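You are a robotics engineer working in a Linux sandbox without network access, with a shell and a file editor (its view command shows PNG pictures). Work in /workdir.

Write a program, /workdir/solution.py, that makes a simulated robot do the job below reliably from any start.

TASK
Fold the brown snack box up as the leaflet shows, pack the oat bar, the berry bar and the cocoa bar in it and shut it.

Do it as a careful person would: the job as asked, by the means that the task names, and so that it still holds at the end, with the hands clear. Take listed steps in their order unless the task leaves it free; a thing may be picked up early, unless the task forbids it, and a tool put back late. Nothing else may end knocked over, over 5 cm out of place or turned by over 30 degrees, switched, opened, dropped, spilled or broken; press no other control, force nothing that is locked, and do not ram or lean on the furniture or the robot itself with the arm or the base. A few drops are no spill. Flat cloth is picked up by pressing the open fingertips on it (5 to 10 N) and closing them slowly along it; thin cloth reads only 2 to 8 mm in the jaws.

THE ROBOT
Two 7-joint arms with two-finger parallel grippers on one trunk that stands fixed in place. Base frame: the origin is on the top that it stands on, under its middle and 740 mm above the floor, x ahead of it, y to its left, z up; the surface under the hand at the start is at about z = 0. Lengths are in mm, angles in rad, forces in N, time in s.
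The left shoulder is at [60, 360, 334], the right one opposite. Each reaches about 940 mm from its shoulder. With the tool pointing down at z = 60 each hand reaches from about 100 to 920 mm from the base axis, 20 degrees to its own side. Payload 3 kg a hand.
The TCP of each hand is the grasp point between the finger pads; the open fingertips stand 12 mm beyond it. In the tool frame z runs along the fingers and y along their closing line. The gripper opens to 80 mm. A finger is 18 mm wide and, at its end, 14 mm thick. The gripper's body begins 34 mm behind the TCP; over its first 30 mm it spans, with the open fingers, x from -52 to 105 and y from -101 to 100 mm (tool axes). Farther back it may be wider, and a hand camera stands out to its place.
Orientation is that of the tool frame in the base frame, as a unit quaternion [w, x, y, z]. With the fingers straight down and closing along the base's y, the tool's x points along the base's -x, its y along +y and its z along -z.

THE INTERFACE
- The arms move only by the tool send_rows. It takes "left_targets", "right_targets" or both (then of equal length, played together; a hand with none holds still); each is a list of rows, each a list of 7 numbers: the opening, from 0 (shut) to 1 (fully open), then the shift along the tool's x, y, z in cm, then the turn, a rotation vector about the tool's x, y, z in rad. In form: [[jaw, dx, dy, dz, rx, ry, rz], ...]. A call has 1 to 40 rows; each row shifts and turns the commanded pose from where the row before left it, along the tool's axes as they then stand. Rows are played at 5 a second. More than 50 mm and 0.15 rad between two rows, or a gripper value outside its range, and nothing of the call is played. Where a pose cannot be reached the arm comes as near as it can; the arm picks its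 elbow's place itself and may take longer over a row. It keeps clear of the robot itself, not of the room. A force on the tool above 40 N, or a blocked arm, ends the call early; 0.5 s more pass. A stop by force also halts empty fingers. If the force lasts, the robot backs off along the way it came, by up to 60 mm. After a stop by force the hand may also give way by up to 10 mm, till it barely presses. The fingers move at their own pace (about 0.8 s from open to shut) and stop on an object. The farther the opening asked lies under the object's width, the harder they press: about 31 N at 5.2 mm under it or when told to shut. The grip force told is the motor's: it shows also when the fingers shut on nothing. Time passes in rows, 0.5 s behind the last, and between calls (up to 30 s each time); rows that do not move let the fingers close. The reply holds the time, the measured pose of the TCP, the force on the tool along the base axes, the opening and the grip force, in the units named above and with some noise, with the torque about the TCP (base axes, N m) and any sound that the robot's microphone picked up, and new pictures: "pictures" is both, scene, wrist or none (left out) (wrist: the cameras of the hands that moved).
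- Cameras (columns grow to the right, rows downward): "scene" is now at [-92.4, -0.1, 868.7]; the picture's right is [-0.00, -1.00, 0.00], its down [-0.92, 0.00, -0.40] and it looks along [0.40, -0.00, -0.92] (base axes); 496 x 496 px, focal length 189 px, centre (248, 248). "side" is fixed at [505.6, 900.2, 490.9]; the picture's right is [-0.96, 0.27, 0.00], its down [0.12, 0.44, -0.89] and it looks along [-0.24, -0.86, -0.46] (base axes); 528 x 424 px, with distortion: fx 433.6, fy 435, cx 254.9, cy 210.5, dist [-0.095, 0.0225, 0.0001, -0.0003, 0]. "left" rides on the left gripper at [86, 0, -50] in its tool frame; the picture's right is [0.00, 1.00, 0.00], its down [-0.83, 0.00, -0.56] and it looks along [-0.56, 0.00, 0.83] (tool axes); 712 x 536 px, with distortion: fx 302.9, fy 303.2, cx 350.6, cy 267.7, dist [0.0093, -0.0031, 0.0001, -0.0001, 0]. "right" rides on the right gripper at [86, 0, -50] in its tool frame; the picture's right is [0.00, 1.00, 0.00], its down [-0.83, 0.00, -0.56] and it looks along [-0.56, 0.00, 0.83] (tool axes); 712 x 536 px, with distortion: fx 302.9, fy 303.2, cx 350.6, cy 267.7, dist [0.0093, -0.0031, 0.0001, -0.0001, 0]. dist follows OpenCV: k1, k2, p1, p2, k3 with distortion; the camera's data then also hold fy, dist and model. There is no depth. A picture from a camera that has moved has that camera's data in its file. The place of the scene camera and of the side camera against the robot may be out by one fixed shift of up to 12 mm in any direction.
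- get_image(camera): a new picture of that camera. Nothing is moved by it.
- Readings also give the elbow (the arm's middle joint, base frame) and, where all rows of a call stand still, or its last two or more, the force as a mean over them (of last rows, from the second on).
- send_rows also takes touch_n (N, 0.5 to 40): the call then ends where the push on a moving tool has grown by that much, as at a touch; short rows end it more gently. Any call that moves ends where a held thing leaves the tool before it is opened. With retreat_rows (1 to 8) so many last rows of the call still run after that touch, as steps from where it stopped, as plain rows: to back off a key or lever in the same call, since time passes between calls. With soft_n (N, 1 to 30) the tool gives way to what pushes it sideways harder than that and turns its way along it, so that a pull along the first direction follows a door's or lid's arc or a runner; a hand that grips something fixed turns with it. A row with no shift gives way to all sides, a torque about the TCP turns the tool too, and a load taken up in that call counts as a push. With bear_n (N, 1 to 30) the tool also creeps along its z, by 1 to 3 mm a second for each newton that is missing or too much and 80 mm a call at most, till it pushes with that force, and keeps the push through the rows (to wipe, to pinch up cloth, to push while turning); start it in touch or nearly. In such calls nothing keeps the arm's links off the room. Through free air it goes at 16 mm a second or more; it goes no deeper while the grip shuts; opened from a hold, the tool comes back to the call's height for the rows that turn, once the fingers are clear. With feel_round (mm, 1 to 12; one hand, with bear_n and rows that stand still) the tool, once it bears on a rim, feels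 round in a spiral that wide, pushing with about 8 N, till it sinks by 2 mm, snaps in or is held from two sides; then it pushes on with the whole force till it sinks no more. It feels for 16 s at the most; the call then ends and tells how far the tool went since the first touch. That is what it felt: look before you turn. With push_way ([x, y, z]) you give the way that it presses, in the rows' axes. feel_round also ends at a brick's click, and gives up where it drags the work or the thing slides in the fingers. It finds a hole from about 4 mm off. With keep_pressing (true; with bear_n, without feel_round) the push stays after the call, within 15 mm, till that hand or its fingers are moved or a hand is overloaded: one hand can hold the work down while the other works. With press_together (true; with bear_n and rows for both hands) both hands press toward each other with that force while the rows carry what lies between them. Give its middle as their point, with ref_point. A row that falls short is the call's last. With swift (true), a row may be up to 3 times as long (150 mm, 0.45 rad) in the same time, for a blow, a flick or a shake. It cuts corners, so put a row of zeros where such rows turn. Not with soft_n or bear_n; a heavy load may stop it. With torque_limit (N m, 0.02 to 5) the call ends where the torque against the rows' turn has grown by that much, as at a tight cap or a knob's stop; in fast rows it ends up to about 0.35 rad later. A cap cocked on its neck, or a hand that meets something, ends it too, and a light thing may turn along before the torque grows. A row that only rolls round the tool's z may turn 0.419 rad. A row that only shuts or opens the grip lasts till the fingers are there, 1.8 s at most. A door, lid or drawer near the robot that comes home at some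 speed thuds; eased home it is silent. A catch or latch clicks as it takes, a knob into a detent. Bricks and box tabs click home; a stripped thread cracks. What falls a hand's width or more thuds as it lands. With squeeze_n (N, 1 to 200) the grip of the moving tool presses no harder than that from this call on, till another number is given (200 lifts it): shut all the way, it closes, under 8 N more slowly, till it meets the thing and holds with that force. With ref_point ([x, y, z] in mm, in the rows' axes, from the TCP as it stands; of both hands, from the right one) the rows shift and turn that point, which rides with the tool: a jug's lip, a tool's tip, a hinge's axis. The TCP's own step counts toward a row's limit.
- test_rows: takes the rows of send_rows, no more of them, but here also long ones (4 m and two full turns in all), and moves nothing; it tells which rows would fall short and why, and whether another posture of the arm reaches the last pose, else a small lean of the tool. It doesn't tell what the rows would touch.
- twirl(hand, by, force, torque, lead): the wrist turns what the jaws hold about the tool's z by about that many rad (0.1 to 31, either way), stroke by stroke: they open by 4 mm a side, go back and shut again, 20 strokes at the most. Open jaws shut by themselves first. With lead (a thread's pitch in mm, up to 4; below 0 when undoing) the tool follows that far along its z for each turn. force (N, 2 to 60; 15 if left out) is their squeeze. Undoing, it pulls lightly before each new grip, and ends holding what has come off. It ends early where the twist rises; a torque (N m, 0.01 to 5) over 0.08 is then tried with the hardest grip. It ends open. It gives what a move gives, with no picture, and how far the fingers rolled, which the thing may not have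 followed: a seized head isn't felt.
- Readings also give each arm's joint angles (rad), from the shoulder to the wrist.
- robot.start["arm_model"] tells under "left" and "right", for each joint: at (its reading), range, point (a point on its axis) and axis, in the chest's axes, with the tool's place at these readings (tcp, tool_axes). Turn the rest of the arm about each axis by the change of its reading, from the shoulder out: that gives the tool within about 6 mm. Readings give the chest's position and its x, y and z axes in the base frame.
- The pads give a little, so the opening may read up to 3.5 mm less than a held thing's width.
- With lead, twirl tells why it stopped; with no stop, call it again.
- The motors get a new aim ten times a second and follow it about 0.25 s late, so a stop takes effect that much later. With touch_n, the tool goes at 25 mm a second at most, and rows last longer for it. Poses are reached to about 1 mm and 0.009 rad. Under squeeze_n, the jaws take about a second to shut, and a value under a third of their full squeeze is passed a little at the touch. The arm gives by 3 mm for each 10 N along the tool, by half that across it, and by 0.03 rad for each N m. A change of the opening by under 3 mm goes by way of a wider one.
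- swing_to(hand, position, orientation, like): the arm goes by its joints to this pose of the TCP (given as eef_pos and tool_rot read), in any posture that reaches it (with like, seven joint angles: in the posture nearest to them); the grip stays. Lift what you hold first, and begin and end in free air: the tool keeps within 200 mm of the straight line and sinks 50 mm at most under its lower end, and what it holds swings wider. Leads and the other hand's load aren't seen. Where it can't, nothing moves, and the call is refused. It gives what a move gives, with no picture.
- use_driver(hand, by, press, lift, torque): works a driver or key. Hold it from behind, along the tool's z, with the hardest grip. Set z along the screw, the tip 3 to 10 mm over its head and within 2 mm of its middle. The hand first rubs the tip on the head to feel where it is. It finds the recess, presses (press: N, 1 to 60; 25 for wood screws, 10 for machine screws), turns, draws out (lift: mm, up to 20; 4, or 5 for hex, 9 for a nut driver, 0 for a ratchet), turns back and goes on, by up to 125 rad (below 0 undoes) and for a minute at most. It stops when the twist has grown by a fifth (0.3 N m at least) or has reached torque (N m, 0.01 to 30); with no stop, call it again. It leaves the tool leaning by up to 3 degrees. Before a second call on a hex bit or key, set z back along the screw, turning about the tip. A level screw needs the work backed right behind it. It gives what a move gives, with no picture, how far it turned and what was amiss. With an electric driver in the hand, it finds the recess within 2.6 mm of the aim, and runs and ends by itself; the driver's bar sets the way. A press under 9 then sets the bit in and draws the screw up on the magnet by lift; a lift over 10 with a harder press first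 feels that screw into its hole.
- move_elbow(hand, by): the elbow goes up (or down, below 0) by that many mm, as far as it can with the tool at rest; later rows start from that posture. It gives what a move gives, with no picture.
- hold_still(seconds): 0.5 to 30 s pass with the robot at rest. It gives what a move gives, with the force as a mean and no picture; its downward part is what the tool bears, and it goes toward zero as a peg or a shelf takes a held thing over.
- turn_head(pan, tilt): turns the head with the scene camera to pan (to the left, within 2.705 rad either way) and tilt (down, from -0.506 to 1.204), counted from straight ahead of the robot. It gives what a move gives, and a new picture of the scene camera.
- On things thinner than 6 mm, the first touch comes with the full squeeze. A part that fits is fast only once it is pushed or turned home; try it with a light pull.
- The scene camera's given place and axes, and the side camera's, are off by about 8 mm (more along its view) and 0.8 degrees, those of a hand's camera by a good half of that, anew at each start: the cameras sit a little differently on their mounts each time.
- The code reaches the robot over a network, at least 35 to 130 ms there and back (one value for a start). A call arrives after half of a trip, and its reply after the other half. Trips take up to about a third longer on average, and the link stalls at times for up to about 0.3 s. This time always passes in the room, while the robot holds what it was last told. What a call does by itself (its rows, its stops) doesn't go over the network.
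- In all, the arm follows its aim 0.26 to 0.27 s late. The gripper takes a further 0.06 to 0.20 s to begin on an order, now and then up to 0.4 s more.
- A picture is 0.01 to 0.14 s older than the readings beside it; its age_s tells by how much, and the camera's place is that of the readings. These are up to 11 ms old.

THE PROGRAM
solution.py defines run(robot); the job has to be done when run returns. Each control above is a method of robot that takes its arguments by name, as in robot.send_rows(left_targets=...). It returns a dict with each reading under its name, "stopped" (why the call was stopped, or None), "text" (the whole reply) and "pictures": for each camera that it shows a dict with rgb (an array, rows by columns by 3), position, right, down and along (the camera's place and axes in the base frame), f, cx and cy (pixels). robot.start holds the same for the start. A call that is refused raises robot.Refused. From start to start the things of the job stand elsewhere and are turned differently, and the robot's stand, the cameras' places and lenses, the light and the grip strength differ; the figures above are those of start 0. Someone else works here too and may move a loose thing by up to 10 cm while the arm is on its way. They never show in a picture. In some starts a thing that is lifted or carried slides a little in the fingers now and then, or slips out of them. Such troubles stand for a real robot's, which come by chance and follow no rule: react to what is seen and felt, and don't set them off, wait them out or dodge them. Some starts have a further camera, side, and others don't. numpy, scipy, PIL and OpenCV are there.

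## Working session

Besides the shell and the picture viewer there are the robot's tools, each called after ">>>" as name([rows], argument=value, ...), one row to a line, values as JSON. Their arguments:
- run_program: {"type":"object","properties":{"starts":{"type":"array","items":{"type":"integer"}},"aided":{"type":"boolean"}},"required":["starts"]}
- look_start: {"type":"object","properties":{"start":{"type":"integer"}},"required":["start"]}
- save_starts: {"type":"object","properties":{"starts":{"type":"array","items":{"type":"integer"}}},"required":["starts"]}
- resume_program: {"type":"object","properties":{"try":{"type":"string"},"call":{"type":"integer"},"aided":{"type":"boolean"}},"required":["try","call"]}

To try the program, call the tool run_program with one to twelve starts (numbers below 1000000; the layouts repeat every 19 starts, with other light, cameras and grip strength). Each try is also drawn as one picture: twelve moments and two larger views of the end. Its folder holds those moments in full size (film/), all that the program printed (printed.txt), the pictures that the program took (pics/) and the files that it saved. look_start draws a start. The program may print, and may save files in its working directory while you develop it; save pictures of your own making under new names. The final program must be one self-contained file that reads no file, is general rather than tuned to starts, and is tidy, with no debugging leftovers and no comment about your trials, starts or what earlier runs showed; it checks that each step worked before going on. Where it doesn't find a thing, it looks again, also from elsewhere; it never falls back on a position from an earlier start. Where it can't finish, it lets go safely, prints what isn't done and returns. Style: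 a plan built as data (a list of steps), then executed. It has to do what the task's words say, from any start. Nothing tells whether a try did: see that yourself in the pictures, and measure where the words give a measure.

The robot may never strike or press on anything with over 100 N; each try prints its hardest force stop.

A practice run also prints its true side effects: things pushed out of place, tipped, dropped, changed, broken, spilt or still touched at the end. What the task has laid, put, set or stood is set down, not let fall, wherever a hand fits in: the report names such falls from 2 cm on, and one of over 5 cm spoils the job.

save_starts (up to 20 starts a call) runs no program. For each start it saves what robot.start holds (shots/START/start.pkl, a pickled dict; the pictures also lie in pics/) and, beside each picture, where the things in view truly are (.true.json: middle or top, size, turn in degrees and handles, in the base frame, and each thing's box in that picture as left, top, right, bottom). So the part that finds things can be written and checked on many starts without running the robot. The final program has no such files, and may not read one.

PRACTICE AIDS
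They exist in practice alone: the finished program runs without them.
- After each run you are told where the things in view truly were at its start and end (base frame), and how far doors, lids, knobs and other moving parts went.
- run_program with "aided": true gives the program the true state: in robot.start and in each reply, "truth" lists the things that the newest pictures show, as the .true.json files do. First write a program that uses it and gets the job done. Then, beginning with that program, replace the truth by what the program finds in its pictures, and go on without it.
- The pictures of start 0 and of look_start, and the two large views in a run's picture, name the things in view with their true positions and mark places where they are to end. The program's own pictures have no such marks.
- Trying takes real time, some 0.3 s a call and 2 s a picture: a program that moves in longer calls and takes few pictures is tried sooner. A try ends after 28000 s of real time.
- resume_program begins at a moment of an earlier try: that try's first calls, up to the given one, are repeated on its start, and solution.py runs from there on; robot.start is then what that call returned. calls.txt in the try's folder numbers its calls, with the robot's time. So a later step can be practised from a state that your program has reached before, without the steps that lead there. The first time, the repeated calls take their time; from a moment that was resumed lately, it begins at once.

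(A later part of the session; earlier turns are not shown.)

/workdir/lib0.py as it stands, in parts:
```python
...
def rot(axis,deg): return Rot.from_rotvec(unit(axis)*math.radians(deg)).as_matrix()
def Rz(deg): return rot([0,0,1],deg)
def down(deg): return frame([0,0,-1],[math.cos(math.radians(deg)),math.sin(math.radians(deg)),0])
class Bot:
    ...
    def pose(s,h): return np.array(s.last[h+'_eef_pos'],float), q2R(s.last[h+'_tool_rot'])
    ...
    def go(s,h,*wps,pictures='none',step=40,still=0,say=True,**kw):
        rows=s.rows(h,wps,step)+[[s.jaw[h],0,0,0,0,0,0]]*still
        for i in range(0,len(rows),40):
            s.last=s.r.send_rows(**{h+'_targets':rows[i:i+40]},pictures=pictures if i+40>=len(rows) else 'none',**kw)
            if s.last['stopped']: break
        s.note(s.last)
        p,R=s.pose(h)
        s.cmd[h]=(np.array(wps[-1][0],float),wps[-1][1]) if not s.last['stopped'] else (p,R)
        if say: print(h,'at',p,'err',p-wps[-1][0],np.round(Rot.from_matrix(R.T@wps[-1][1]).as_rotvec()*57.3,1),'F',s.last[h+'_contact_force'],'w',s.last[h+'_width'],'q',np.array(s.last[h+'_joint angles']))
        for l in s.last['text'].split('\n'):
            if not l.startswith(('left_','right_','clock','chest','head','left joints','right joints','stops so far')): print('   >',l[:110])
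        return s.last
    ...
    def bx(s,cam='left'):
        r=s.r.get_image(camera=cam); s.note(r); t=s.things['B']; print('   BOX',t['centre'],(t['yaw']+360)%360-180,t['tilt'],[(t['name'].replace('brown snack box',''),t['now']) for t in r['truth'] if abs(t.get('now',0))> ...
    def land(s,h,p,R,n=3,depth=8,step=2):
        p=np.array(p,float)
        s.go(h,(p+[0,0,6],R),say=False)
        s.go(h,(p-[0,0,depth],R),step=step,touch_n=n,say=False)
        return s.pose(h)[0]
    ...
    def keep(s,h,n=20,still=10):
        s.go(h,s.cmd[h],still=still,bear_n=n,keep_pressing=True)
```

>>> resume_program(try="runs/005_start4", call=16)

```text
start 4: the program ran to its end; ended at 94 s after 85 calls; force stops 0; side effects: none; picture: runs/013_start4/film.png
truly, at the start (base frame, mm): brown snack box middle [196.0, -119.0, 2.0], turned 143.0 degrees; oat bar middle [551.0, 444.0, 10.0], turned 60.0 degrees; brown snack box inside top [195.0, -120.0, 3.0], turned 143.0 degrees; berry bar middle [327.0, 366.0, 10.0], turned -175.0 degrees; cocoa bar middle [438.0, -478.0, 10.0], turned 58.0 degrees; battery pack middle [500.0, 270.0, 13.0], turned -168.0 degrees; leaflet middle [500.0, -63.0, 133.0], turned -91.0 degrees; charging chart middle [761.0, -50.0, 133.0], turned 90.0 degrees; battery pack middle [960.0, 150.0, 28.0], turned 90.0 degrees; brown snack box left front ear middle [355.0, -91.0, 2.0], turned to -0.0 degrees (shut 90.0, open 0.0); battery pack middle [960.0, 260.0, 28.0], turned 90.0 degrees; brown snack box left side middle [284.0, -185.0, 2.0], turned to 0.0 degrees (shut 90.0, open 0.0)
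truly, at the end (base frame, mm): brown snack box middle [210.0, -48.0, 2.0], turned 148.0 degrees; oat bar middle [551.0, 444.0, 10.0], turned 60.0 degrees; brown snack box inside top [209.0, -50.0, 3.0], turned 148.0 degrees; berry bar middle [327.0, 366.0, 10.0], turned -175.0 degrees; cocoa bar middle [438.0, -478.0, 10.0], turned 58.0 degrees; brown snack box front wall middle [270.0, 50.0, 2.0], turned to 0.0 degrees (shut 90.0, open 0.0); brown snack box wall top middle [284.0, 72.0, 2.0], turned to -0.0 degrees (shut 90.0, open 0.0); brown snack box inner wall middle [298.0, 95.0, 2.0], turned to -0.0 degrees (shut 90.0, open 0.0); brown snack box left front ear middle [365.0, -6.0, 2.0], turned to 0.0 degrees (shut 90.0, open 0.0); brown snack box left side middle [303.0, -106.0, 2.0], turned to 0.2 degrees (shut 90.0, open 0.0); brown snack box right front ear middle [178.0, 109.0, 2.0], turned to 0.0 degrees (shut 90.0, open 0.0); brown snack box right side middle [116.0, 9.0, 2.0], turned to 0.2 degrees (shut 90.0, open 0.0); brown snack box back wall middle [149.0, -147.0, 2.0], turned to -0.0 degrees (shut 90.0, open 0.0); brown snack box left back ear middle [243.0, -204.0, 2.0], turned to 0.2 degrees (shut 90.0, open 0.0); brown snack box right back ear middle [56.0, -88.0, 2.0], turned to 0.3 degrees (shut 90.0, open 0.0); leaflet middle [500.0, -63.0, 133.0], turned -91.0 degrees
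truly, parts that move: brown snack box left front ear turns from 90 (shut) to 0 (open) degrees: -0 at the start, -0 to -0 on the way, 0 at the end; brown snack box left side turns from 90 (shut) to 0 (open) degrees: 0 at the start, 0 to 0.2 on the way, 0.2 at the end; brown snack box front wall turns from 90 (shut) to 0 (open) degrees: 0 at the start, 0 to 0 on the way, 0 at the end; brown snack box wall top turns from 90 (shut) to 0 (open) degrees: -0 at the start, -0 to -0 on the way, -0 at the end; brown snack box right side turns from 90 (shut) to 0 (open) degrees: 0.2 at the start, 0.2 to 0.2 on the way, 0.2 at the end; brown snack box right front ear turns from 90 (shut) to 0 (open) degrees: 0 at the start, 0 to 0 on the way, 0 at the end; brown snack box inner wall turns from 90 (shut) to 0 (open) degrees: -0 at the start, -0 to -0 on the way, -0 at the end; brown snack box back wall turns from 90 (shut) to 0 (open) degrees: -0 at the start, -0 to -0 on the way, -0 at the end
0.  ] [ 1.6 -0.9  1.1] [0.0, 0.0, 1.0, 0.001] [0.606, 0.257, 0.393, 2.665, -0.393, 0.258, 1.367]
[2.5 0.  0. ] [ 1.7 -1.   1.1] [0.0, 0.001, 1.0, 0.001] [0.606, 0.257, 0.393, 2.665, -0.393, 0.258, 1.367]
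[2.75 0.   0.  ] [ 0.7 -0.7  1.1] [0.0, 0.001, 1.0, 0.001] [0.607, 0.255, 0.393, 2.667, -0.394, 0.257, 1.37]
[3. 0. 0.] [ 1.7 -0.8  1.1] [0.0, 0.0, 1.0, 0.001] [0.606, 0.257, 0.393, 2.665, -0.393, 0.258, 1.367]
[3.25 0.   0.  ] [ 1.9 -0.7 -0.1] [0.0, 0.001, 1.0, 0.001] [0.609, 0.26, 0.387, 2.665, -0.4, 0.255, 1.372]
[3.5 0.  0. ] [ 3.  -0.6 -0.1] [0.0, 0.001, 1.0, 0.001] [0.609, 0.262, 0.387, 2.663, -0.398, 0.257, 1.368]
[3.75 0.   0.  ] [ 2.9 -0.5 -0.1] [0.0, 0.001, 1.0, 0.001] [0.609, 0.262, 0.387, 2.663, -0.398, 0.257, 1.368]
[4. 0. 0.] [ 2.9 -0.6 -0.1] [0.0, 0.001, 1.0, 0.001] [0.609, 0.262, 0.387, 2.663, -0.398, 0.257, 1.368]
[4.25 0.   0.  ] [ 2.9 -0.6 -0.1] [0.0, 0.001, 1.0, 0.001] [0.609, 0.262, 0.387, 2.663, -0.398, 0.257, 1.368]
[4.5 0.  0. ] [ 2.9 -0.6 -0.1] [0.0, 0.001, 1.0, 0.001] [0.609, 0.262, 0.387, 2.663, -0.398, 0.257, 1.368]
[4.75 0.   0.  ] [ 2.8 -0.7  1.1] [0.0, 0.0, 1.0, 0.001] [0.606, 0.258, 0.391, 2.665, -0.393, 0.258, 1.365]
[5. 0. 0.] [ 3.8 -0.9  0.9] [0.0, 0.0, 1.0, 0.001] [0.604, 0.258, 0.389, 2.663, -0.393, 0.258, 1.363]
[5.25 0.   0.  ] [ 3.8 -0.6 -0.4] [0.0, 0.001, 1.0, 0.001] [0.607, 0.262, 0.386, 2.662, -0.4, 0.257, 1.367]
[5.5 0.  0. ] [ 3.8 -0.6 -0.4] [0.0, 0.001, 1.0, 0.001] [0.607, 0.262, 0.386, 2.662, -0.4, 0.257, 1.367]
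[5.75 0.   0.  ] [ 3.8 -0.6 -0.4] [0.0, 0.001, 1.0, 0.001] [0.607, 0.262, 0.386, 2.662, -0.4, 0.257, 1.367]
[0 0 0] [-1.4 -0.5 -0.2] [0.0, 0.001, 1.0, 0.001] [0.618, 0.258, 0.386, 2.67, -0.401, 0.251, 1.381]
[ 0  0 20] [-0.9  0.2 19.3] [0.0, 0.0, 1.0, 0.001] [0.557, 0.188, 0.468, 2.688, -0.295, 0.298, 1.299]
[0 0 0] [-0.6 -0.8 -0.3] [0.0, 0.001, 1.0, 0.001] [0.613, 0.26, 0.387, 2.667, -0.403, 0.253, 1.379]
[ 0 20  0] [-1.3 18.7 -0.8] [0.0, 0.001, 1.0, 0.0] [0.59, 0.232, 0.384, 2.723, -0.401, 0.222, 1.356]
[0 0 0] [-1.8 -1.1 -0.9] [0.0, 0.0, 1.0, 0.002] [0.621, 0.262, 0.384, 2.667, -0.401, 0.255, 1.382]
[20  0  0] [18.4  0.2 -1. ] [-0.001, 0.0, 1.0, 0.001] [0.585, 0.276, 0.379, 2.641, -0.394, 0.265, 1.33]
[0 0 0] [-2.5 -0.7 -0.1] [0.001, 0.001, 1.0, 0.001] [0.625, 0.257, 0.38, 2.672, -0.401, 0.25, 1.384]
[ 0  0 20] [-0.7 -0.3 18.2] [0.0, 0.0, 1.0, 0.001] [0.564, 0.192, 0.461, 2.686, -0.297, 0.297, 1.302]
[0 0 0] [-0.7 -0.3 -0.6] [0.0, 0.001, 1.0, 0.001] [0.618, 0.26, 0.382, 2.669, -0.401, 0.251, 1.377]
```

```bash
cd /workdir; cat runs/013_start4/printed.txt | cut -c1-140
```

```text
[0 0 0] [0.  1.3 1. ] [0.0, 0.001, 1.0, 0.001] [0.604, 0.253, 0.394, 2.674, -0.396, 0.255, 1.37]
[0 0 0] [0.  1.2 1. ] [0.0, 0.001, 1.0, 0.001] [0.604, 0.253, 0.394, 2.674, -0.394, 0.255, 1.37]
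[0 0 0] [0.  1.3 1. ] [0.0, 0.001, 1.0, 0.001] [0.604, 0.253, 0.394, 2.674, -0.394, 0.255, 1.37]
[ 0.  0. -0.] [0.  1.3 1. ] [0.0, 0.001, 1.0, 0.001] [0.604, 0.253, 0.394, 2.674, -0.394, 0.255, 1.37]
[ 0.    0.   -0.25] [0.  1.3 0.1] [0.0, 0.001, 1.0, 0.001] [0.607, 0.257, 0.389, 2.672, -0.401, 0.251, 1.374]
[ 0.   0.  -0.5] [-0.2 -0.1 -0.1] [0.0, 0.001, 1.0, 0.001] [0.609, 0.258, 0.389, 2.67, -0.401, 0.253, 1.375]
[ 0.    0.   -0.75] [-0.2 -0.1 -0.1] [0.0, 0.001, 1.0, 0.001] [0.609, 0.258, 0.389, 2.67, -0.401, 0.253, 1.375]
[ 0.  0. -1.] [-0.2 -0.1 -0.1] [0.0, 0.001, 1.0, 0.001] [0.609, 0.258, 0.389, 2.67, -0.401, 0.253, 1.375]
[ 0.    0.   -1.25] [ 0.2 -0.9  0. ] [0.0, 0.001, 1.0, 0.001] [0.611, 0.26, 0.389, 2.667, -0.401, 0.255, 1.377]
[ 0.   0.  -1.5] [-1.2 -0.8 -1.1] [0.0, 0.0, 1.0, 0.001] [0.616, 0.262, 0.384, 2.667, -0.407, 0.251, 1.384]
[ 0.    0.   -1.75] [-0.1 -0.9 -1.1] [0.0, 0.001, 1.0, 0.001] [0.614, 0.264, 0.384, 2.667, -0.407, 0.251, 1.381]
[ 0.  0. -2.] [-0.2 -0.9 -1.1] [0.0, 0.001, 1.0, 0.001] [0.616, 0.264, 0.384, 2.667, -0.407, 0.251, 1.381]
[ 0.    0.   -2.25] [-0.2 -0.9 -1.1] [0.0, 0.001, 1.0, 0.001] [0.616, 0.264, 0.384, 2.667, -0.407, 0.251, 1.381]
[ 0.   0.  -2.5] [-0.2 -0.9 -1.1] [0.0, 0.001, 1.0, 0.001] [0.616, 0.264, 0.384, 2.667, -0.407, 0.251, 1.381]
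[ 0.    0.   -2.75] [-0.2 -0.9 -1.1] [0.0, 0.001, 1.0, 0.001] [0.616, 0.264, 0.384, 2.667, -0.407, 0.251, 1.381]
[ 0.  0. -3.] [-1.1 -0.7 -1.2] [0.0, 0.001, 1.0, 0.001] [0.618, 0.262, 0.384, 2.667, -0.407, 0.251, 1.384]
[ 0.    0.   -3.25] [-0.9 -0.8 -2.1] [0.0, 0.0, 1.0, 0.001] [0.621, 0.267, 0.379, 2.667, -0.412, 0.248, 1.388]
[ 0.   0.  -3.5] [-0.8 -0.8 -2. ] [0.0, 0.001, 1.0, 0.001] [0.62, 0.265, 0.379, 2.667, -0.412, 0.248, 1.388]
[ 0.    0.   -3.75] [-1.  -0.7 -3.4] [0.0, 0.0, 1.0, 0.001] [0.625, 0.271, 0.375, 2.665, -0.417, 0.246, 1.391]
[ 0.  0. -4.] [-0.9 -0.7 -3.4] [0.0, 0.001, 1.0, 0.001] [0.623, 0.269, 0.375, 2.665, -0.417, 0.246, 1.391]
[ 0.    0.   -4.25] [-1.1 -0.7 -4.3] [0.0, 0.001, 1.0, 0.001] [0.627, 0.274, 0.37, 2.663, -0.421, 0.244, 1.395]
[ 0.   0.  -4.5] [-1.  -0.8 -4.2] [0.0, 0.001, 1.0, 0.001] [0.627, 0.272, 0.37, 2.663, -0.421, 0.244, 1.395]
[ 0.    0.   -4.75] [-1.  -0.8 -4.2] [0.0, 0.001, 1.0, 0.001] [0.627, 0.272, 0.37, 2.663, -0.421, 0.244, 1.395]
[ 0.  0. -5.] [-1.1 -0.8 -4.2] [0.0, 0.001, 1.0, 0.001] [0.627, 0.272, 0.37, 2.663, -0.421, 0.244, 1.395]
[ 0.    0.   -5.25] [-1.1 -0.8 -4.2] [0.0, 0.001, 1.0, 0.001] [0.627, 0.272, 0.37, 2.663, -0.421, 0.244, 1.395]
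[ 0.   0.  -5.5] [-1.  -0.8 -4.2] [0.0, 0.001, 1.0, 0.001] [0.627, 0.272, 0.37, 2.663, -0.421, 0.244, 1.395]
[ 0.    0.   -5.75] [-0.2 -0.9 -3.2] [0.0, 0.001, 1.0, 0.001] [0.621, 0.271, 0.375, 2.663, -0.417, 0.246, 1.389]
[ 0.  0. -6.] [-0.2 -0.7 -4.4] [0.0, 0.001, 1.0, 0.001] [0.627, 0.274, 0.37, 2.663, -0.421, 0.244, 1.393]
[ 0.    0.   -5.75] [-0.1 -0.8 -4.2] [0.0, 0.001, 1.0, 0.001] [0.627, 0.274, 0.37, 2.663, -0.421, 0.244, 1.393]
[ 0.   0.  -5.5] [-0.2 -0.8 -4.3] [0.0, 0.001, 1.0, 0.001] [0.627, 0.274, 0.37, 2.663, -0.421, 0.244, 1.393]
[ 0.    0.   -5.25] [-0.2 -0.8 -4.3] [0.0, 0.001, 1.0, 0.001] [0.627, 0.274, 0.37, 2.663, -0.421, 0.244, 1.393]
[ 0.  0. -5.] [-0.2 -0.8 -4.3] [0.0, 0.001, 1.0, 0.001] [0.627, 0.274, 0.37, 2.663, -0.421, 0.244, 1.393]
[ 0.    0.   -4.75] [ 0.  -1.7 -4.3] [0.0, 0.001, 1.0, 0.001] [0.627, 0.276, 0.37, 2.66, -0.421, 0.246, 1.393]
[ 0.   0.  -4.5] [-0.2 -0.9 -3.4] [0.0, 0.001, 1.0, 0.001] [0.623, 0.271, 0.374, 2.663, -0.417, 0.246, 1.389]
[ 0.    0.   -4.25] [-0.2 -0.9 -3.5] [0.0, 0.001, 1.0, 0.001] [0.623, 0.271, 0.374, 2.663, -0.417, 0.246, 1.389]
[ 0.  0. -4.] [-0.2 -0.9 -3.4] [0.0, 0.001, 1.0, 0.001] [0.623, 0.271, 0.374, 2.663, -0.417, 0.246, 1.389]
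[ 0.    0.   -3.75] [-0.2 -0.9 -3.4] [0.0, 0.001, 1.0, 0.001] [0.623, 0.271, 0.374, 2.663, -0.417, 0.246, 1.389]
[ 0.   0.  -3.5] [-0.2 -0.9 -3.4] [0.0, 0.001, 1.0, 0.001] [0.623, 0.271, 0.374, 2.663, -0.417, 0.246, 1.389]
[ 0.    0.   -3.25] [-1.  -0.6 -3.5] [0.0, 0.001, 1.0, 0.001] [0.625, 0.271, 0.374, 2.665, -0.417, 0.246, 1.391]
[ 0.  0. -3.] [-0.7 -0.9 -2.4] [0.0, 0.001, 1.0, 0.001] [0.621, 0.267, 0.379, 2.667, -0.412, 0.248, 1.388]
[ 0.    0.   -2.75] [-0.8 -0.9 -2.5] [0.0, 0.001, 1.0, 0.001] [0.621, 0.267, 0.379, 2.667, -0.412, 0.248, 1.388]
[ 0.   0.  -2.5] [-1.  -0.7 -1.3] [0.0, 0.001, 1.0, 0.001] [0.62, 0.264, 0.382, 2.667, -0.408, 0.25, 1.384]
[ 0.    0.   -2.25] [-1.1 -0.7 -1.3] [0.0, 0.001, 1.0, 0.001] [0.62, 0.264, 0.382, 2.667, -0.408, 0.25, 1.384]
[ 0.  0. -2.] [-1.1 -0.7 -1.3] [0.0, 0.001, 1.0, 0.001] [0.62, 0.264, 0.382, 2.667, -0.408, 0.25, 1.384]
[ 0.    0.   -1.75] [-1.1 -0.7 -1.3] [0.0, 0.001, 1.0, 0.001] [0.62, 0.264, 0.382, 2.667, -0.408, 0.25, 1.384]
[ 0.   0.  -1.5] [ 0.  -0.7 -0.6] [0.0, 0.001, 1.0, 0.001] [0.614, 0.262, 0.386, 2.667, -0.403, 0.253, 1.379]
[ 0.    0.   -1.25] [ 0.  -0.7 -0.7] [0.0, 0.001, 1.0, 0.001] [0.614, 0.262, 0.386, 2.667, -0.403, 0.253, 1.379]
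[ 0.  0. -1.] [ 0.  -0.7 -0.7] [0.0, 0.001, 1.0, 0.001] [0.614, 0.262, 0.386, 2.667, -0.403, 0.253, 1.379]
[ 0.    0.   -0.75] [ 0.  -0.6  0.4] [0.0, 0.0, 1.0, 0.001] [0.611, 0.258, 0.389, 2.667, -0.398, 0.255, 1.375]
[ 0.   0.  -0.5] [ 0.  -0.6  0.4] [0.0, 0.001, 1.0, 0.001] [0.611, 0.258, 0.389, 2.667, -0.398, 0.255, 1.375]
[ 0.    0.   -0.25] [ 0.  -0.6  0.4] [0.0, 0.001, 1.0, 0.001] [0.611, 0.258, 0.389, 2.667, -0.398, 0.255, 1.375]
[0. 0. 0.] [-1.1 -0.7  1.4] [0.0, 0.0, 1.0, 0.001] [0.611, 0.253, 0.394, 2.67, -0.393, 0.257, 1.374]
[0.25 0.   0.  ] [-0.1 -0.8  1.3] [0.0, 0.0, 1.0, 0.001] [0.607, 0.255, 0.394, 2.669, -0.393, 0.258, 1.372]
[0.5 0.  0. ] [-0.1 -0.9  1.3] [0.0, 0.001, 1.0, 0.001] [0.609, 0.255, 0.394, 2.669, -0.393, 0.258, 1.372]
[0.75 0.   0.  ] [-0.1 -0.9  1.3] [0.0, 0.001, 1.0, 0.001] [0.609, 0.255, 0.394, 2.669, -0.393, 0.258, 1.372]
[1. 0. 0.] [-0.1 -0.9  1.3] [0.0, 0.001, 1.0, 0.001] [0.609, 0.255, 0.394, 2.669, -0.393, 0.258, 1.372]
[1.25 0.   0.  ] [ 0.9 -0.7  1.2] [0.0, 0.0, 1.0, 0.001] [0.607, 0.255, 0.393, 2.667, -0.393, 0.258, 1.368]
[1.5 0.  0. ] [ 0.9 -0.8  1.2] [0.0, 0.001, 1.0, 0.001] [0.607, 0.255, 0.393, 2.667, -0.393, 0.258, 1.368]
[1.75 0.   0.  ] [1.7 0.9 0. ] [0.0, 0.001, 1.0, 0.001] [0.607, 0.258, 0.387, 2.669, -0.398, 0.253, 1.368]
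[2. 0. 0.] [1.7 0.9 0.1] [0.0, 0.001, 1.0, 0.001] [0.607, 0.257, 0.387, 2.669, -0.398, 0.253, 1.368]
[2.25 0.   0.  ] [ 1.6 -0.9  1.1] [0.0, 0.0, 1.0, 0.001] [0.606, 0.257, 0.393, 2.665, -0.393, 0.258, 1.367]
[2.5 0.  0. ] [ 1.7 -1.   1.1] [0.0, 0.001, 1.0, 0.001] [0.606, 0.257, 0.393, 2.665, -0.393, 0.258, 1.367]
[2.75 0.   0.  ] [ 0.7 -0.7  1.1] [0.0, 0.001, 1.0, 0.001] [0.607, 0.255, 0.393, 2.667, -0.394, 0.257, 1.37]
[3. 0. 0.] [ 1.7 -0.8  1.1] [0.0, 0.0, 1.0, 0.001] [0.606, 0.257, 0.393, 2.665, -0.393, 0.258, 1.367]
[3.25 0.   0.  ] [ 1.9 -0.7 -0.1] [0.0, 0.001, 1.0, 0.001] [0.609, 0.26, 0.387, 2.665, -0.4, 0.255, 1.372]
[3.5 0.  0. ] [ 3.  -0.6 -0.1] [0.0, 0.001, 1.0, 0.001] [0.609, 0.262, 0.387, 2.663, -0.398, 0.257, 1.368]
[3.75 0.   0.  ] [ 2.9 -0.5 -0.1] [0.0, 0.001, 1.0, 0.001] [0.609, 0.262, 0.387, 2.663, -0.398, 0.257, 1.368]
[4. 0. 0.] [ 2.9 -0.6 -0.1] [0.0, 0.001, 1.0, 0.001] [0.609, 0.262, 0.387, 2.663, -0.398, 0.257, 1.368]
[4.25 0.   0.  ] [ 2.9 -0.6 -0.1] [0.0, 0.001, 1.0, 0.001] [0.609, 0.262, 0.387, 2.663, -0.398, 0.257, 1.368]
[4.5 0.  0. ] [ 2.9 -0.6 -0.1] [0.0, 0.001, 1.0, 0.001] [0.609, 0.262, 0.387, 2.663, -0.398, 0.257, 1.368]
[4.75 0.   0.  ] [ 2.8 -0.7  1.1] [0.0, 0.0, 1.0, 0.001] [0.606, 0.258, 0.391, 2.665, -0.393, 0.258, 1.365]
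[5. 0. 0.] [ 3.8 -0.9  0.9] [0.0, 0.0, 1.0, 0.001] [0.604, 0.258, 0.389, 2.663, -0.393, 0.258, 1.363]
[5.25 0.   0.  ] [ 3.8 -0.6 -0.4] [0.0, 0.001, 1.0, 0.001] [0.607, 0.262, 0.386, 2.662, -0.4, 0.257, 1.367]
[5.5 0.  0. ] [ 3.8 -0.6 -0.4] [0.0, 0.001, 1.0, 0.001] [0.607, 0.262, 0.386, 2.662, -0.4, 0.257, 1.367]
[5.75 0.   0.  ] [ 3.8 -0.6 -0.4] [0.0, 0.001, 1.0, 0.001] [0.607, 0.262, 0.386, 2.662, -0.4, 0.257, 1.367]
[0 0 0] [-1.4 -0.5 -0.2] [0.0, 0.001, 1.0, 0.001] [0.618, 0.258, 0.386, 2.67, -0.401, 0.251, 1.381]
[ 0  0 20] [-0.9  0.2 19.3] [0.0, 0.0, 1.0, 0.001] [0.557, 0.188, 0.468, 2.688, -0.295, 0.298, 1.299]
[0 0 0] [-0.6 -0.8 -0.3] [0.0, 0.001, 1.0, 0.001] [0.613, 0.26, 0.387, 2.667, -0.403, 0.253, 1.379]
[ 0 20  0] [-1.3 18.7 -0.8] [0.0, 0.001, 1.0, 0.0] [0.59, 0.232, 0.384, 2.723, -0.401, 0.222, 1.356]
[0 0 0] [-1.8 -1.1 -0.9] [0.0, 0.0, 1.0, 0.002] [0.621, 0.262, 0.384, 2.667, -0.401, 0.255, 1.382]
[20  0  0] [18.4  0.2 -1. ] [-0.001, 0.0, 1.0, 0.001] [0.585, 0.276, 0.379, 2.641, -0.394, 0.265, 1.33]
[0 0 0] [-2.5 -0.7 -0.1] [0.001, 0.001, 1.0, 0.001] [0.625, 0.257, 0.38, 2.672, -0.401, 0.25, 1.384]
[ 0  0 20] [-0.7 -0.3 18.2] [0.0, 0.0, 1.0, 0.001] [0.564, 0.192, 0.461, 2.686, -0.297, 0.297, 1.302]
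[0 0 0] [-0.7 -0.3 -0.6] [0.0, 0.001, 1.0, 0.001] [0.618, 0.26, 0.382, 2.669, -0.401, 0.251, 1.377]
```

```bash
cd /workdir; cat lib0.py > solution.py; cat >> solution.py <<'EOF'
def run(robot):
    b=Bot(robot); h='right'
    c,a=b.bx('left'); B=Rz(a)
    W=lambda *p: c+B@np.array(p,float)
    def st(tag=''):
        p,R=b.pose(h); p=B.T@(p-c); R=B.T@R; w=b.last[h+'_width']
        s=np.sign(R[0,1])
        print(tag,'outer pad',p+R@[0,s*w/2,11.4],'inner tip',p+R@[0,-s*(w/2+9),12.2],'F',B.T@b.last[h+'_contact_force'],'FL',B.T@b.last['left_contact_force'],w,b.last[h+'_finger_force'])
    b.jaw['left']=0
    RL=B@rot([1,0,0],-15)@down(90)
    b.go('left',(W(0,70,140),B@down(135)),(W(0,70,60),RL),say=False)
    b.land('left',W(0,70,17),RL); b.keep('left',20)
    def Rt(t): return B@rot([0,1,0],t)@down(-90)
    b.go(h,([330,-280,300],down(180)),(W(110,-45,260),Rt(3)),(W(110,-45,160),Rt(3)),(W(102,-45,40),Rt(3)))
    b.land(h,W(102,-45,15.2),Rt(3)); st()
    b.jaw[h]=0
    b.go(h,b.cmd[h],still=10,squeeze_n=6,say=False); st(); b.bx(h)
    for i in range(8):
        p,R=b.cmd[h]
        b.go(h,(p+[0,0,2.5],R),step=1,still=3,say=False); st(); b.bx(h)
EOF
```

```text
(no output)
```

>>> resume_program(try="runs/005_start4", call=16, aided=true)

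```text
start 4: the program ran to its end; ended at 66 s after 26 calls; force stops 0; side effects: sb box is still touched; picture: runs/014_start4/film.png
truly, at the start (base frame, mm): brown snack box middle [196.0, -119.0, 2.0], turned 143.0 degrees; oat bar middle [551.0, 444.0, 10.0], turned 60.0 degrees; brown snack box inside top [195.0, -120.0, 3.0], turned 143.0 degrees; berry bar middle [327.0, 366.0, 10.0], turned -175.0 degrees; cocoa bar middle [438.0, -478.0, 10.0], turned 58.0 degrees; battery pack middle [500.0, 270.0, 13.0], turned -168.0 degrees; leaflet middle [500.0, -63.0, 133.0], turned -91.0 degrees; charging chart middle [761.0, -50.0, 133.0], turned 90.0 degrees; battery pack middle [960.0, 150.0, 28.0], turned 90.0 degrees; brown snack box left front ear middle [355.0, -91.0, 2.0], turned to -0.0 degrees (shut 90.0, open 0.0); battery pack middle [960.0, 260.0, 28.0], turned 90.0 degrees; brown snack box left side middle [284.0, -185.0, 2.0], turned to 0.0 degrees (shut 90.0, open 0.0)
truly, at the end (base frame, mm): brown snack box middle [206.0, -47.0, 2.0], turned 146.0 degrees; oat bar middle [551.0, 444.0, 10.0], turned 60.0 degrees; brown snack box inside top [205.0, -48.0, 3.0], turned 146.0 degrees; berry bar middle [327.0, 366.0, 10.0], turned -175.0 degrees; cocoa bar middle [438.0, -478.0, 10.0], turned 58.0 degrees; brown snack box front wall middle [271.0, 48.0, 2.0], turned to 0.0 degrees (shut 90.0, open 0.0); brown snack box left side middle [297.0, -109.0, 2.0], turned to 0.4 degrees (shut 90.0, open 0.0); brown snack box wall top middle [286.0, 70.0, 2.0], turned to -0.0 degrees (shut 90.0, open 0.0); brown snack box left back ear middle [232.0, -204.0, 2.0], turned to 0.2 degrees (shut 90.0, open 0.0); brown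 snack box inner wall middle [301.0, 92.0, 2.0], turned to -0.0 degrees (shut 90.0, open 0.0); brown snack box left front ear middle [363.0, -12.0, 2.0], turned to 0.0 degrees (shut 90.0, open 0.0); brown snack box right front ear middle [181.0, 112.0, 2.0], turned to 0.0 degrees (shut 90.0, open 0.0); brown snack box right side middle [115.0, 15.0, 2.0], turned to 0.2 degrees (shut 90.0, open 0.0); brown snack box back wall middle [141.0, -142.0, 2.0], turned to 0.0 degrees (shut 90.0, open 0.0); brown snack box left lid wing middle [159.0, -292.0, 2.0], turned to 0.0 degrees (shut 90.0, open 0.0); brown snack box right back ear middle [50.0, -79.0, 2.0], turned to 0.3 degrees (shut 90.0, open 0.0)
truly, parts that move: brown snack box left front ear turns from 90 (shut) to 0 (open) degrees: -0 at the start, -0 to -0 on the way, 0 at the end; brown snack box left side turns from 90 (shut) to 0 (open) degrees: 0 at the start, 0 to 0.5 on the way, 0.4 at the end; brown snack box front wall turns from 90 (shut) to 0 (open) degrees: 0 at the start, 0 to 0 on the way, 0 at the end; brown snack box wall top turns from 90 (shut) to 0 (open) degrees: -0 at the start, -0 to -0 on the way, -0 at the end; brown snack box right side turns from 90 (shut) to 0 (open) degrees: 0.2 at the start, 0.2 to 0.2 on the way, 0.2 at the end; brown snack box right front ear turns from 90 (shut) to 0 (open) degrees: 0 at the start, 0 to 0 on the way, 0 at the end; brown snack box inner wall turns from 90 (shut) to 0 (open) degrees: -0 at the start, -0 to -0 on the way, -0 at the end; brown snack box back wall turns from 90 (shut) to 0 (open) degrees: -0 at the start, -0 to -0 on the way, 0 at the end
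   BOX [210.0, -48.0, 2.0] -32.0 0 []
   > stopped in row 4 (left hand): the force on the tool changed by as much as was asked; the commanded pose now li
left at [247.3   9.1  16.7] err [ 0.2 -1.4 -0.6] [ 0.1 -0.2  0. ] F [-2.6, 6.1, 21.4] w 0.0 q [ 0.42  0.47  0.64  2.69  0.6  -0.07 -1.74]
right at [ 270.8 -142.    42.3] err [-1.85 -1.79  2.3 ] [-0.1  0.   0.2] F [0.9, 0.4, 0.5] w 80.1 q [ 0.63  0.16  0.24  2.96  0.38  0.03 -0.53]
   > stopped in row 5 (right hand): the force on the tool changed by as much as was asked; the commanded pose now l
 outer pad [141.28 -45.18   1.78] inner tip [ 52.25 -45.26   5.29] F [0.39 0.13 0.1 ] FL [-3.88  3.   19.  ] 80.1 0.0
 outer pad [130.26 -45.44   2.28] inner tip [ 67.3  -45.04   4.59] F [ 9.06 -3.18  0.1 ] FL [-4.47  2.63 19.6 ] 54.0 4.6
   BOX [208.0, -48.0, 2.0] -33.0 0 []
 outer pad [122.38 -43.88   4.53] inner tip [ 70.3  -43.7    6.35] F [-0.65 -0.29  0.4 ] FL [-6.79  1.06 20.2 ] 43.1 0.0
   BOX [205.0, -47.0, 2.0] -34.0 0 []
 outer pad [108.96 -44.58   7.21] inner tip [ 83.95 -44.5    7.67] F [ 0.54 -0.49 -0.8 ] FL [-6.2   0.49 19.6 ] 16.0 0.1
   BOX [205.0, -47.0, 2.0] -34.0 0 []
 outer pad [101.26 -45.2   10.01] inner tip [ 92.23 -45.17   9.67] F [-0.4  -0.49  0.2 ] FL [-6.39  1.55 19.3 ] 0.0 13.3
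   BOX [206.0, -47.0, 2.0] -34.0 0 []
 outer pad [101.54 -44.91  12.31] inner tip [ 92.52 -44.87  11.97] F [ 0.63 -0.43  0.  ] FL [-5.66  0.94 19.5 ] 0.0 13.4
   BOX [206.0, -47.0, 2.0] -34.0 0 []
 outer pad [102.55 -45.57  15.51] inner tip [ 93.52 -45.54  15.17] F [ 0.36 -0.01 -0.1 ] FL [-5.49  1.05 19.2 ] 0.0 13.2
   BOX [206.0, -47.0, 2.0] -34.0 0 []
 outer pad [102.93 -45.6   17.11] inner tip [ 93.9  -45.56  16.75] F [ 0.59  0.37 -0.6 ] FL [-5.79  1.34 18.8 ] 0.0 13.5
   BOX [206.0, -47.0, 2.0] -34.0 0 []
 outer pad [102.74 -45.48  20.41] inner tip [ 93.71 -45.45  20.05] F [ 0.14 -0.03 -0.5 ] FL [-4.81  0.53 19.6 ] 0.0 14.0
   BOX [206.0, -47.0, 2.0] -34.0 0 []
 outer pad [102.72 -45.26  23.31] inner tip [ 93.69 -45.23  22.95] F [-0.52 -0.68  0.4 ] FL [-5.37  1.24 19.7 ] 0.0 12.9
   BOX [206.0, -47.0, 2.0] -34.0 0 []
```

```bash
cd /workdir; sed -i "s/if not l.startswith((/if 'changed by as much' not in l and not l.startswith((/" lib0.py; cat lib0.py > solution.py; cat >> solution.py <<'EOF'
def run(robot):
    b=Bot(robot); h='right'
    c,a=b.bx('left'); B=Rz(a)
    W=lambda *p: c+B@np.array(p,float)
    def st(tag=''):
        print(tag,'local',B.T@(b.pose('right')[0]-c),'F',B.T@b.last['right_contact_force'],'FL',B.T@b.last['left_contact_force'])
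    def rel(d,R,**kw):
        b.go('right',(b.cmd['right'][0]+B@np.array(d,float),R),say=False,**kw); st(d)
    RL=B@rot([0,1,0],-15)@down(180)
    b.go('left',(W(-40,10,40),RL),say=False)
    b.land('left',W(-40,10,17.2),RL); b.keep('left',25)
    RR=B@rot([0,1,0],2)@down(0)
    b.go('right',([330,-280,300],down(180)),say=False)
    b.go('right',([330,-250,250],down(-100)),(W(160,-20,200),RR),(W(120,-20,40),RR),say=False)
    b.land(h,W(115,-20,15.3),RR); st()
    rel([0,0,0],RR,still=10,bear_n=6)
    for i in range(3): rel([3,0,0],RR,step=1,still=3,bear_n=6)
    rel([0,0,10],RR,step=5)
    b.go(h,(W(147,-20,25),RR),say=False)
    b.land(h,W(147,-20,12.3),RR); st()
    rel([-8,0,0.3],RR,step=1,touch_n=8,still=3)
    rel([0,0,0],RR,still=6,bear_n=10,push_way=[-1,0,0])
    for i in range(5):
        rel([0,0,2],RR,step=1,still=2,bear_n=10,push_way=[-1,0,0]); b.bx(h)
EOF
```

```text
(no output)
```

>>> resume_program(try="runs/005_start4", call=16, aided=true)

```text
start 4: the program ran to its end; ended at 67 s after 29 calls; force stops 0; side effects: sb box is still touched; picture: runs/015_start4/film.png
truly, at the start (base frame, mm): brown snack box middle [196.0, -119.0, 2.0], turned 143.0 degrees; oat bar middle [551.0, 444.0, 10.0], turned 60.0 degrees; brown snack box inside top [195.0, -120.0, 3.0], turned 143.0 degrees; berry bar middle [327.0, 366.0, 10.0], turned -175.0 degrees; cocoa bar middle [438.0, -478.0, 10.0], turned 58.0 degrees; battery pack middle [500.0, 270.0, 13.0], turned -168.0 degrees; leaflet middle [500.0, -63.0, 133.0], turned -91.0 degrees; charging chart middle [761.0, -50.0, 133.0], turned 90.0 degrees; battery pack middle [960.0, 150.0, 28.0], turned 90.0 degrees; brown snack box left front ear middle [355.0, -91.0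, 2.0], turned to -0.0 degrees (shut 90.0, open 0.0); battery pack middle [960.0, 260.0, 28.0], turned 90.0 degrees; brown snack box left side middle [284.0, -185.0, 2.0], turned to 0.0 degrees (shut 90.0, open 0.0)
truly, at the end (base frame, mm): brown snack box middle [210.0, -49.0, 2.0], turned 148.0 degrees; oat bar middle [551.0, 444.0, 10.0], turned 60.0 degrees; brown snack box inside top [209.0, -50.0, 3.0], turned 148.0 degrees; berry bar middle [327.0, 366.0, 10.0], turned -175.0 degrees; cocoa bar middle [438.0, -478.0, 10.0], turned 58.0 degrees; brown snack box left side middle [303.0, -107.0, 2.0], turned to 0.0 degrees (shut 90.0, open 0.0); brown snack box right side middle [116.0, 9.0, 2.0], turned to 0.2 degrees (shut 90.0, open 0.0); brown snack box left back ear middle [242.0, -204.0, 2.0], turned to 0.3 degrees (shut 90.0, open 0.0); brown snack box front wall middle [271.0, 49.0, 2.0], turned to 0.0 degrees (shut 90.0, open 0.0); brown snack box right front ear middle [178.0, 109.0, 2.0], turned to 0.0 degrees (shut 90.0, open 0.0); brown snack box back wall middle [149.0, -147.0, 2.0], turned to 0.1 degrees (shut 90.0, open 0.0); brown snack box left front ear middle [365.0, -7.0, 2.0], turned to 0.1 degrees (shut 90.0, open 0.0); brown snack box wall top middle [285.0, 72.0, 2.0], turned to -0.0 degrees (shut 90.0, open 0.0); brown snack box right back ear middle [56.0, -88.0, 2.0], turned to 0.3 degrees (shut 90.0, open 0.0); brown snack box inner wall middle [299.0, 94.0, 2.0], turned to -0.0 degrees (shut 90.0, open 0.0); leaflet middle [500.0, -63.0, 133.0], turned -91.0 degrees
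truly, parts that move: brown snack box left front ear turns from 90 (shut) to 0 (open) degrees: -0 at the start, -0 to 0.1 on the way, 0.1 at the end; brown snack box left side turns from 90 (shut) to 0 (open) degrees: 0 at the start, -0.1 to 6.6 on the way, 0 at the end; brown snack box front wall turns from 90 (shut) to 0 (open) degrees: 0 at the start, 0 to 0 on the way, 0 at the end; brown snack box wall top turns from 90 (shut) to 0 (open) degrees: -0 at the start, -0 to -0 on the way, -0 at the end; brown snack box right side turns from 90 (shut) to 0 (open) degrees: 0.2 at the start, 0.2 to 0.2 on the way, 0.2 at the end; brown snack box right front ear turns from 90 (shut) to 0 (open) degrees: 0 at the start, 0 to 0 on the way, 0 at the end; brown snack box inner wall turns from 90 (shut) to 0 (open) degrees: -0 at the start, -0 to -0 on the way, -0 at the end; brown snack box back wall turns from 90 (shut) to 0 (open) degrees: -0 at the start, -0 to 0.1 on the way, 0.1 at the end
   BOX [210.0, -48.0, 2.0] -32.0 0 []
left at [181.5 -19.3  17. ] err [ 0.2 -0.3 -0.4] [0. 0. 0.] F [-3.5, 3.9, 24.8] w 80.1 q [ 1.99  0.59 -0.82  2.6  -1.24 -0.26  2.  ]
 local [115.28 -21.83  15.5 ] F [-0.47  1.12  1.8 ] FL [-4.02  2.09 24.6 ]
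[0, 0, 0] local [115.33 -21.33  15.2 ] F [ 1.55 -3.04  8.3 ] FL [-2.91  1.83 25.  ]
[3, 0, 0] local [118.16 -20.38  15.2 ] F [-1.01 -0.28  7.1 ] FL [-4.57  1.27 24.6 ]
[3, 0, 0] local [120.49 -20.34  15.4 ] F [-5.33 -0.15  6.9 ] FL [-5.2   2.29 24.7 ]
[3, 0, 0] local [124.48 -20.32  15.5 ] F [-1.95  0.67  3.7 ] FL [-3.65  1.49 25.1 ]
[0, 0, 10] local [123.01 -19.47  24.7 ] F [-0.43  0.32  0.1 ] FL [-4.16  1.18 24.4 ]
 local [145.97 -19.04  12.7 ] F [-0.14  0.03  0.5 ] FL [-3.73  1.44 24.8 ]
[-8, 0, 0.3] local [143.27 -18.49  14.1 ] F [0.3  0.66 0.1 ] FL [-3.95  1.42 24.5 ]
[0, 0, 0] local [142.82 -18.53  14.4 ] F [10.62 -2.09 -0.6 ] FL [-3.99  1.28 23.6 ]
[0, 0, 2] local [142.79 -18.67  16.5 ] F [10.61 -0.56 -0.9 ] FL [-3.9   2.28 24.8 ]
   BOX [210.0, -49.0, 2.0] -32.0 0 [(' left side', 3.3)]
[0, 0, 2] local [142.35 -18.71  18.3 ] F [10.73 -1.32 -0.9 ] FL [-3.93  2.14 23.8 ]
   BOX [210.0, -49.0, 2.0] -32.0 0 [(' left side', 5.3)]
[0, 0, 2] local [142.24 -18.54  19.4 ] F [ 8.95 -1.48 -0.5 ] FL [-5.85  2.   24.2 ]
   BOX [210.0, -49.0, 2.0] -32.0 0 [(' left side', 6.6)]
[0, 0, 2] local [138.83 -18.55  21.9 ] F [-0.67 -0.06 -0.3 ] FL [-5.23  1.57 24.3 ]
   BOX [210.0, -49.0, 2.0] -32.0 0 []
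[0, 0, 2] local [127.95 -18.51  24.  ] F [-0.77  0.11 -0.4 ] FL [-4.95  0.56 23.6 ]
   BOX [210.0, -49.0, 2.0] -32.0 0 []
```

```bash
cd /workdir; sed -n 17,27p runs/015_start4/calls.txt; cat lib0.py > solution.py; cat >> solution.py <<'EOF'
def run(robot):
    b=Bot(robot); h='right'
    c,a=np.array([210,-48.4,0]),-31.7; B=Rz(a)
    W=lambda *p: c+B@np.array(p,float)
    def st(tag=''):
        print(tag,'local',B.T@(b.pose('right')[0]-c),'F',B.T@b.last['right_contact_force'],'FL',B.T@b.last['left_contact_force'])
    def rel(d,R,**kw):
        b.go('right',(b.cmd['right'][0]+B@np.array(d,float),R),say=False,**kw); st(d)
    RR=B@rot([0,1,0],2)@down(0)
    b.go(h,(W(150,-10,25),RR),say=False)
    b.land(h,W(150,-10,12.3),RR); st()
    rel([0,0,-1],RR,still=2)
    rel([-10,0,0],RR,step=2,still=3)
    p0=b.cmd[h][0]; wp=[]
    for th in (3,7,12,18,25,32,40):
        t=math.radians(th); wp.append((p0+B@[48.5*(math.cos(t)-1),0,48.5*math.sin(t)],RR))
    b.go(h,*wp,say=False,still=3); st(); b.bx(h)
    for th in (60,90,105,120,135):
        t=math.radians(th)
        if th<=90: q=(86.5+1.5+8+48.5*math.cos(t),-10,12+25)
        else: q=(86.5+8+1.5+28/math.tan(t),-10,12+29.5)
        b.go('right',(W(*q),RR),step=4,still=6,say=False); st(th)
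        b.bx('right')
        b.go('right',(W(148,-10,18),RR),step=6,say=False)
        b.bx('right')
    robot.hold_still(seconds=10); b.bx('right')
    robot.hold_still(seconds=30); b.bx('right')
EOF
```

```text
17 26.6 s get_image
18 28.9 s send_rows
19 29.8 s send_rows
20 31.4 s send_rows
21 34.2 s send_rows
22 35.8 s send_rows
23 41.2 s send_rows
24 42.0 s send_rows
25 43.5 s send_rows
26 46.3 s send_rows
27 48.0 s send_rows
```

>>> resume_program(try="runs/015_start4", call=23, aided=true)

```text
start 4: the program ran to its end; ended at 126 s after 31 calls; force stops 1, the hardest at 41 N; side effects: sb box is still touched; picture: runs/016_start4/film.png
truly, at the start (base frame, mm): brown snack box middle [196.0, -119.0, 2.0], turned 143.0 degrees; oat bar middle [551.0, 444.0, 10.0], turned 60.0 degrees; brown snack box inside top [195.0, -120.0, 3.0], turned 143.0 degrees; berry bar middle [327.0, 366.0, 10.0], turned -175.0 degrees; cocoa bar middle [438.0, -478.0, 10.0], turned 58.0 degrees; battery pack middle [500.0, 270.0, 13.0], turned -168.0 degrees; leaflet middle [500.0, -63.0, 133.0], turned -91.0 degrees; charging chart middle [761.0, -50.0, 133.0], turned 90.0 degrees; battery pack middle [960.0, 150.0, 28.0], turned 90.0 degrees; brown snack box left front ear middle [355.0, -91.0, 2.0], turned to -0.0 degrees (shut 90.0, open 0.0); battery pack middle [960.0, 260.0, 28.0], turned 90.0 degrees; brown snack box left side middle [284.0, -185.0, 2.0], turned to 0.0 degrees (shut 90.0, open 0.0)
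truly, at the end (base frame, mm): brown snack box middle [196.0, -41.0, 2.0], turned 148.0 degrees; oat bar middle [551.0, 444.0, 10.0], turned 60.0 degrees; brown snack box inside top [195.0, -42.0, 3.0], turned 148.0 degrees; berry bar middle [327.0, 366.0, 10.0], turned -175.0 degrees; cocoa bar middle [438.0, -478.0, 10.0], turned 58.0 degrees; brown snack box left side middle [289.0, -98.0, 7.0], turned to 12.3 degrees (shut 90.0, open 0.0); brown snack box right side middle [103.0, 18.0, 2.0], turned to 0.2 degrees (shut 90.0, open 0.0); brown snack box front wall middle [257.0, 57.0, 2.0], turned to 0.3 degrees (shut 90.0, open 0.0); brown snack box left back ear middle [229.0, -196.0, 7.0], turned to 0.2 degrees (shut 90.0, open 0.0); brown snack box back wall middle [135.0, -138.0, 2.0], turned to 0.0 degrees (shut 90.0, open 0.0); brown snack box wall top middle [271.0, 80.0, 2.0], turned to -0.0 degrees (shut 90.0, open 0.0); brown snack box right front ear middle [165.0, 117.0, 2.0], turned to 0.1 degrees (shut 90.0, open 0.0); brown snack box left front ear middle [351.0, 1.0, 7.0], turned to 0.0 degrees (shut 90.0, open 0.0); brown snack box right back ear middle [42.0, -80.0, 2.0], turned to 0.3 degrees (shut 90.0, open 0.0); brown snack box inner wall middle [285.0, 103.0, 2.0], turned to -0.0 degrees (shut 90.0, open 0.0); leaflet middle [500.0, -63.0, 133.0], turned -91.0 degrees
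truly, parts that move: brown snack box left front ear turns from 90 (shut) to 0 (open) degrees: -0 at the start, -0 to -0 on the way, 0 at the end; brown snack box left side turns from 90 (shut) to 0 (open) degrees: 0 at the start, 0 to 15.1 on the way, 12.3 at the end; brown snack box front wall turns from 90 (shut) to 0 (open) degrees: 0 at the start, 0 to 0.3 on the way, 0.3 at the end; brown snack box wall top turns from 90 (shut) to 0 (open) degrees: -0 at the start, -0 to -0 on the way, -0 at the end; brown snack box right side turns from 90 (shut) to 0 (open) degrees: 0.2 at the start, 0.2 to 0.3 on the way, 0.2 at the end; brown snack box right front ear turns from 90 (shut) to 0 (open) degrees: 0 at the start, 0 to 0.1 on the way, 0.1 at the end; brown snack box inner wall turns from 90 (shut) to 0 (open) degrees: -0 at the start, -0 to -0 on the way, -0 at the end; brown snack box back wall turns from 90 (shut) to 0 (open) degrees: -0 at the start, -0 to 0.1 on the way, 0 at the end
 local [150.03  -7.13  12.8 ] F [ 0.7  0.2 -0.5] FL [-4.16  1.78 23.9 ]
[0, 0, -1] local [150.11  -7.08  12.7 ] F [ 0.33 -0.15  0.7 ] FL [-5.2   1.37 22.9 ]
[-10, 0, 0] local [142.42  -7.36  12.7 ] F [8.11 2.66 3.6 ] FL [-4.31  2.04 23.9 ]
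 local [127.89  -7.64  42.7 ] F [-0.49  0.99  0.4 ] FL [-4.23  1.15 23.3 ]
   BOX [209.0, -49.0, 2.0] -32.0 0 [(' left side', 13.0)]
60 local [120.95 -10.86  37.5 ] F [ 0.3   0.66 -0.1 ] FL [-4.99  1.03 24.7 ]
   BOX [210.0, -49.0, 2.0] -32.0 0 [(' left side', 13.0)]
   BOX [210.0, -49.0, 2.0] -32.0 0 [(' left side', 10.6)]
   > stopped in row 7 (left hand): the force on the tool passed its limit at 41 N (the readings are from after the 
90 local [135.42  -9.92  28.  ] F [ 0.26  1.1  -0.7 ] FL [-3.06  4.57 17.8 ]
   BOX [198.0, -42.0, 2.0] -32.0 0 [(' left side', 15.1)]
   BOX [198.0, -42.0, 2.0] -32.0 0 [(' left side', 15.1)]
105 local [87.82 -9.93 41.8 ] F [ 0.22  0.02 -0.1 ] FL [-1.02  0.31  0.5 ]
   BOX [197.0, -41.0, 2.0] -32.0 0 [(' left side', 15.1)]
   BOX [197.0, -41.0, 2.0] -32.0 0 [(' left side', 15.1)]
120 local [ 81.07 -10.23  40.6 ] F [-0.81  0.56 -0.2 ] FL [ 0.5  -0.05 -0.1 ]
   BOX [197.0, -41.0, 2.0] -32.0 0 [(' left side', 15.1)]
   BOX [197.0, -41.0, 2.0] -32.0 0 [(' left side', 12.2)]
135 local [ 69.91 -11.    40.9 ] F [ 0.43 -0.32  0.  ] FL [-0.38  0.24  1.3 ]
   BOX [196.0, -41.0, 2.0] -32.0 0 [(' left side', 12.3)]
   BOX [196.0, -41.0, 2.0] -32.0 0 [(' left side', 12.3)]
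   BOX [196.0, -41.0, 2.0] -32.0 0 [(' left side', 12.3)]
   BOX [196.0, -41.0, 2.0] -32.0 0 [(' left side', 12.3)]
```

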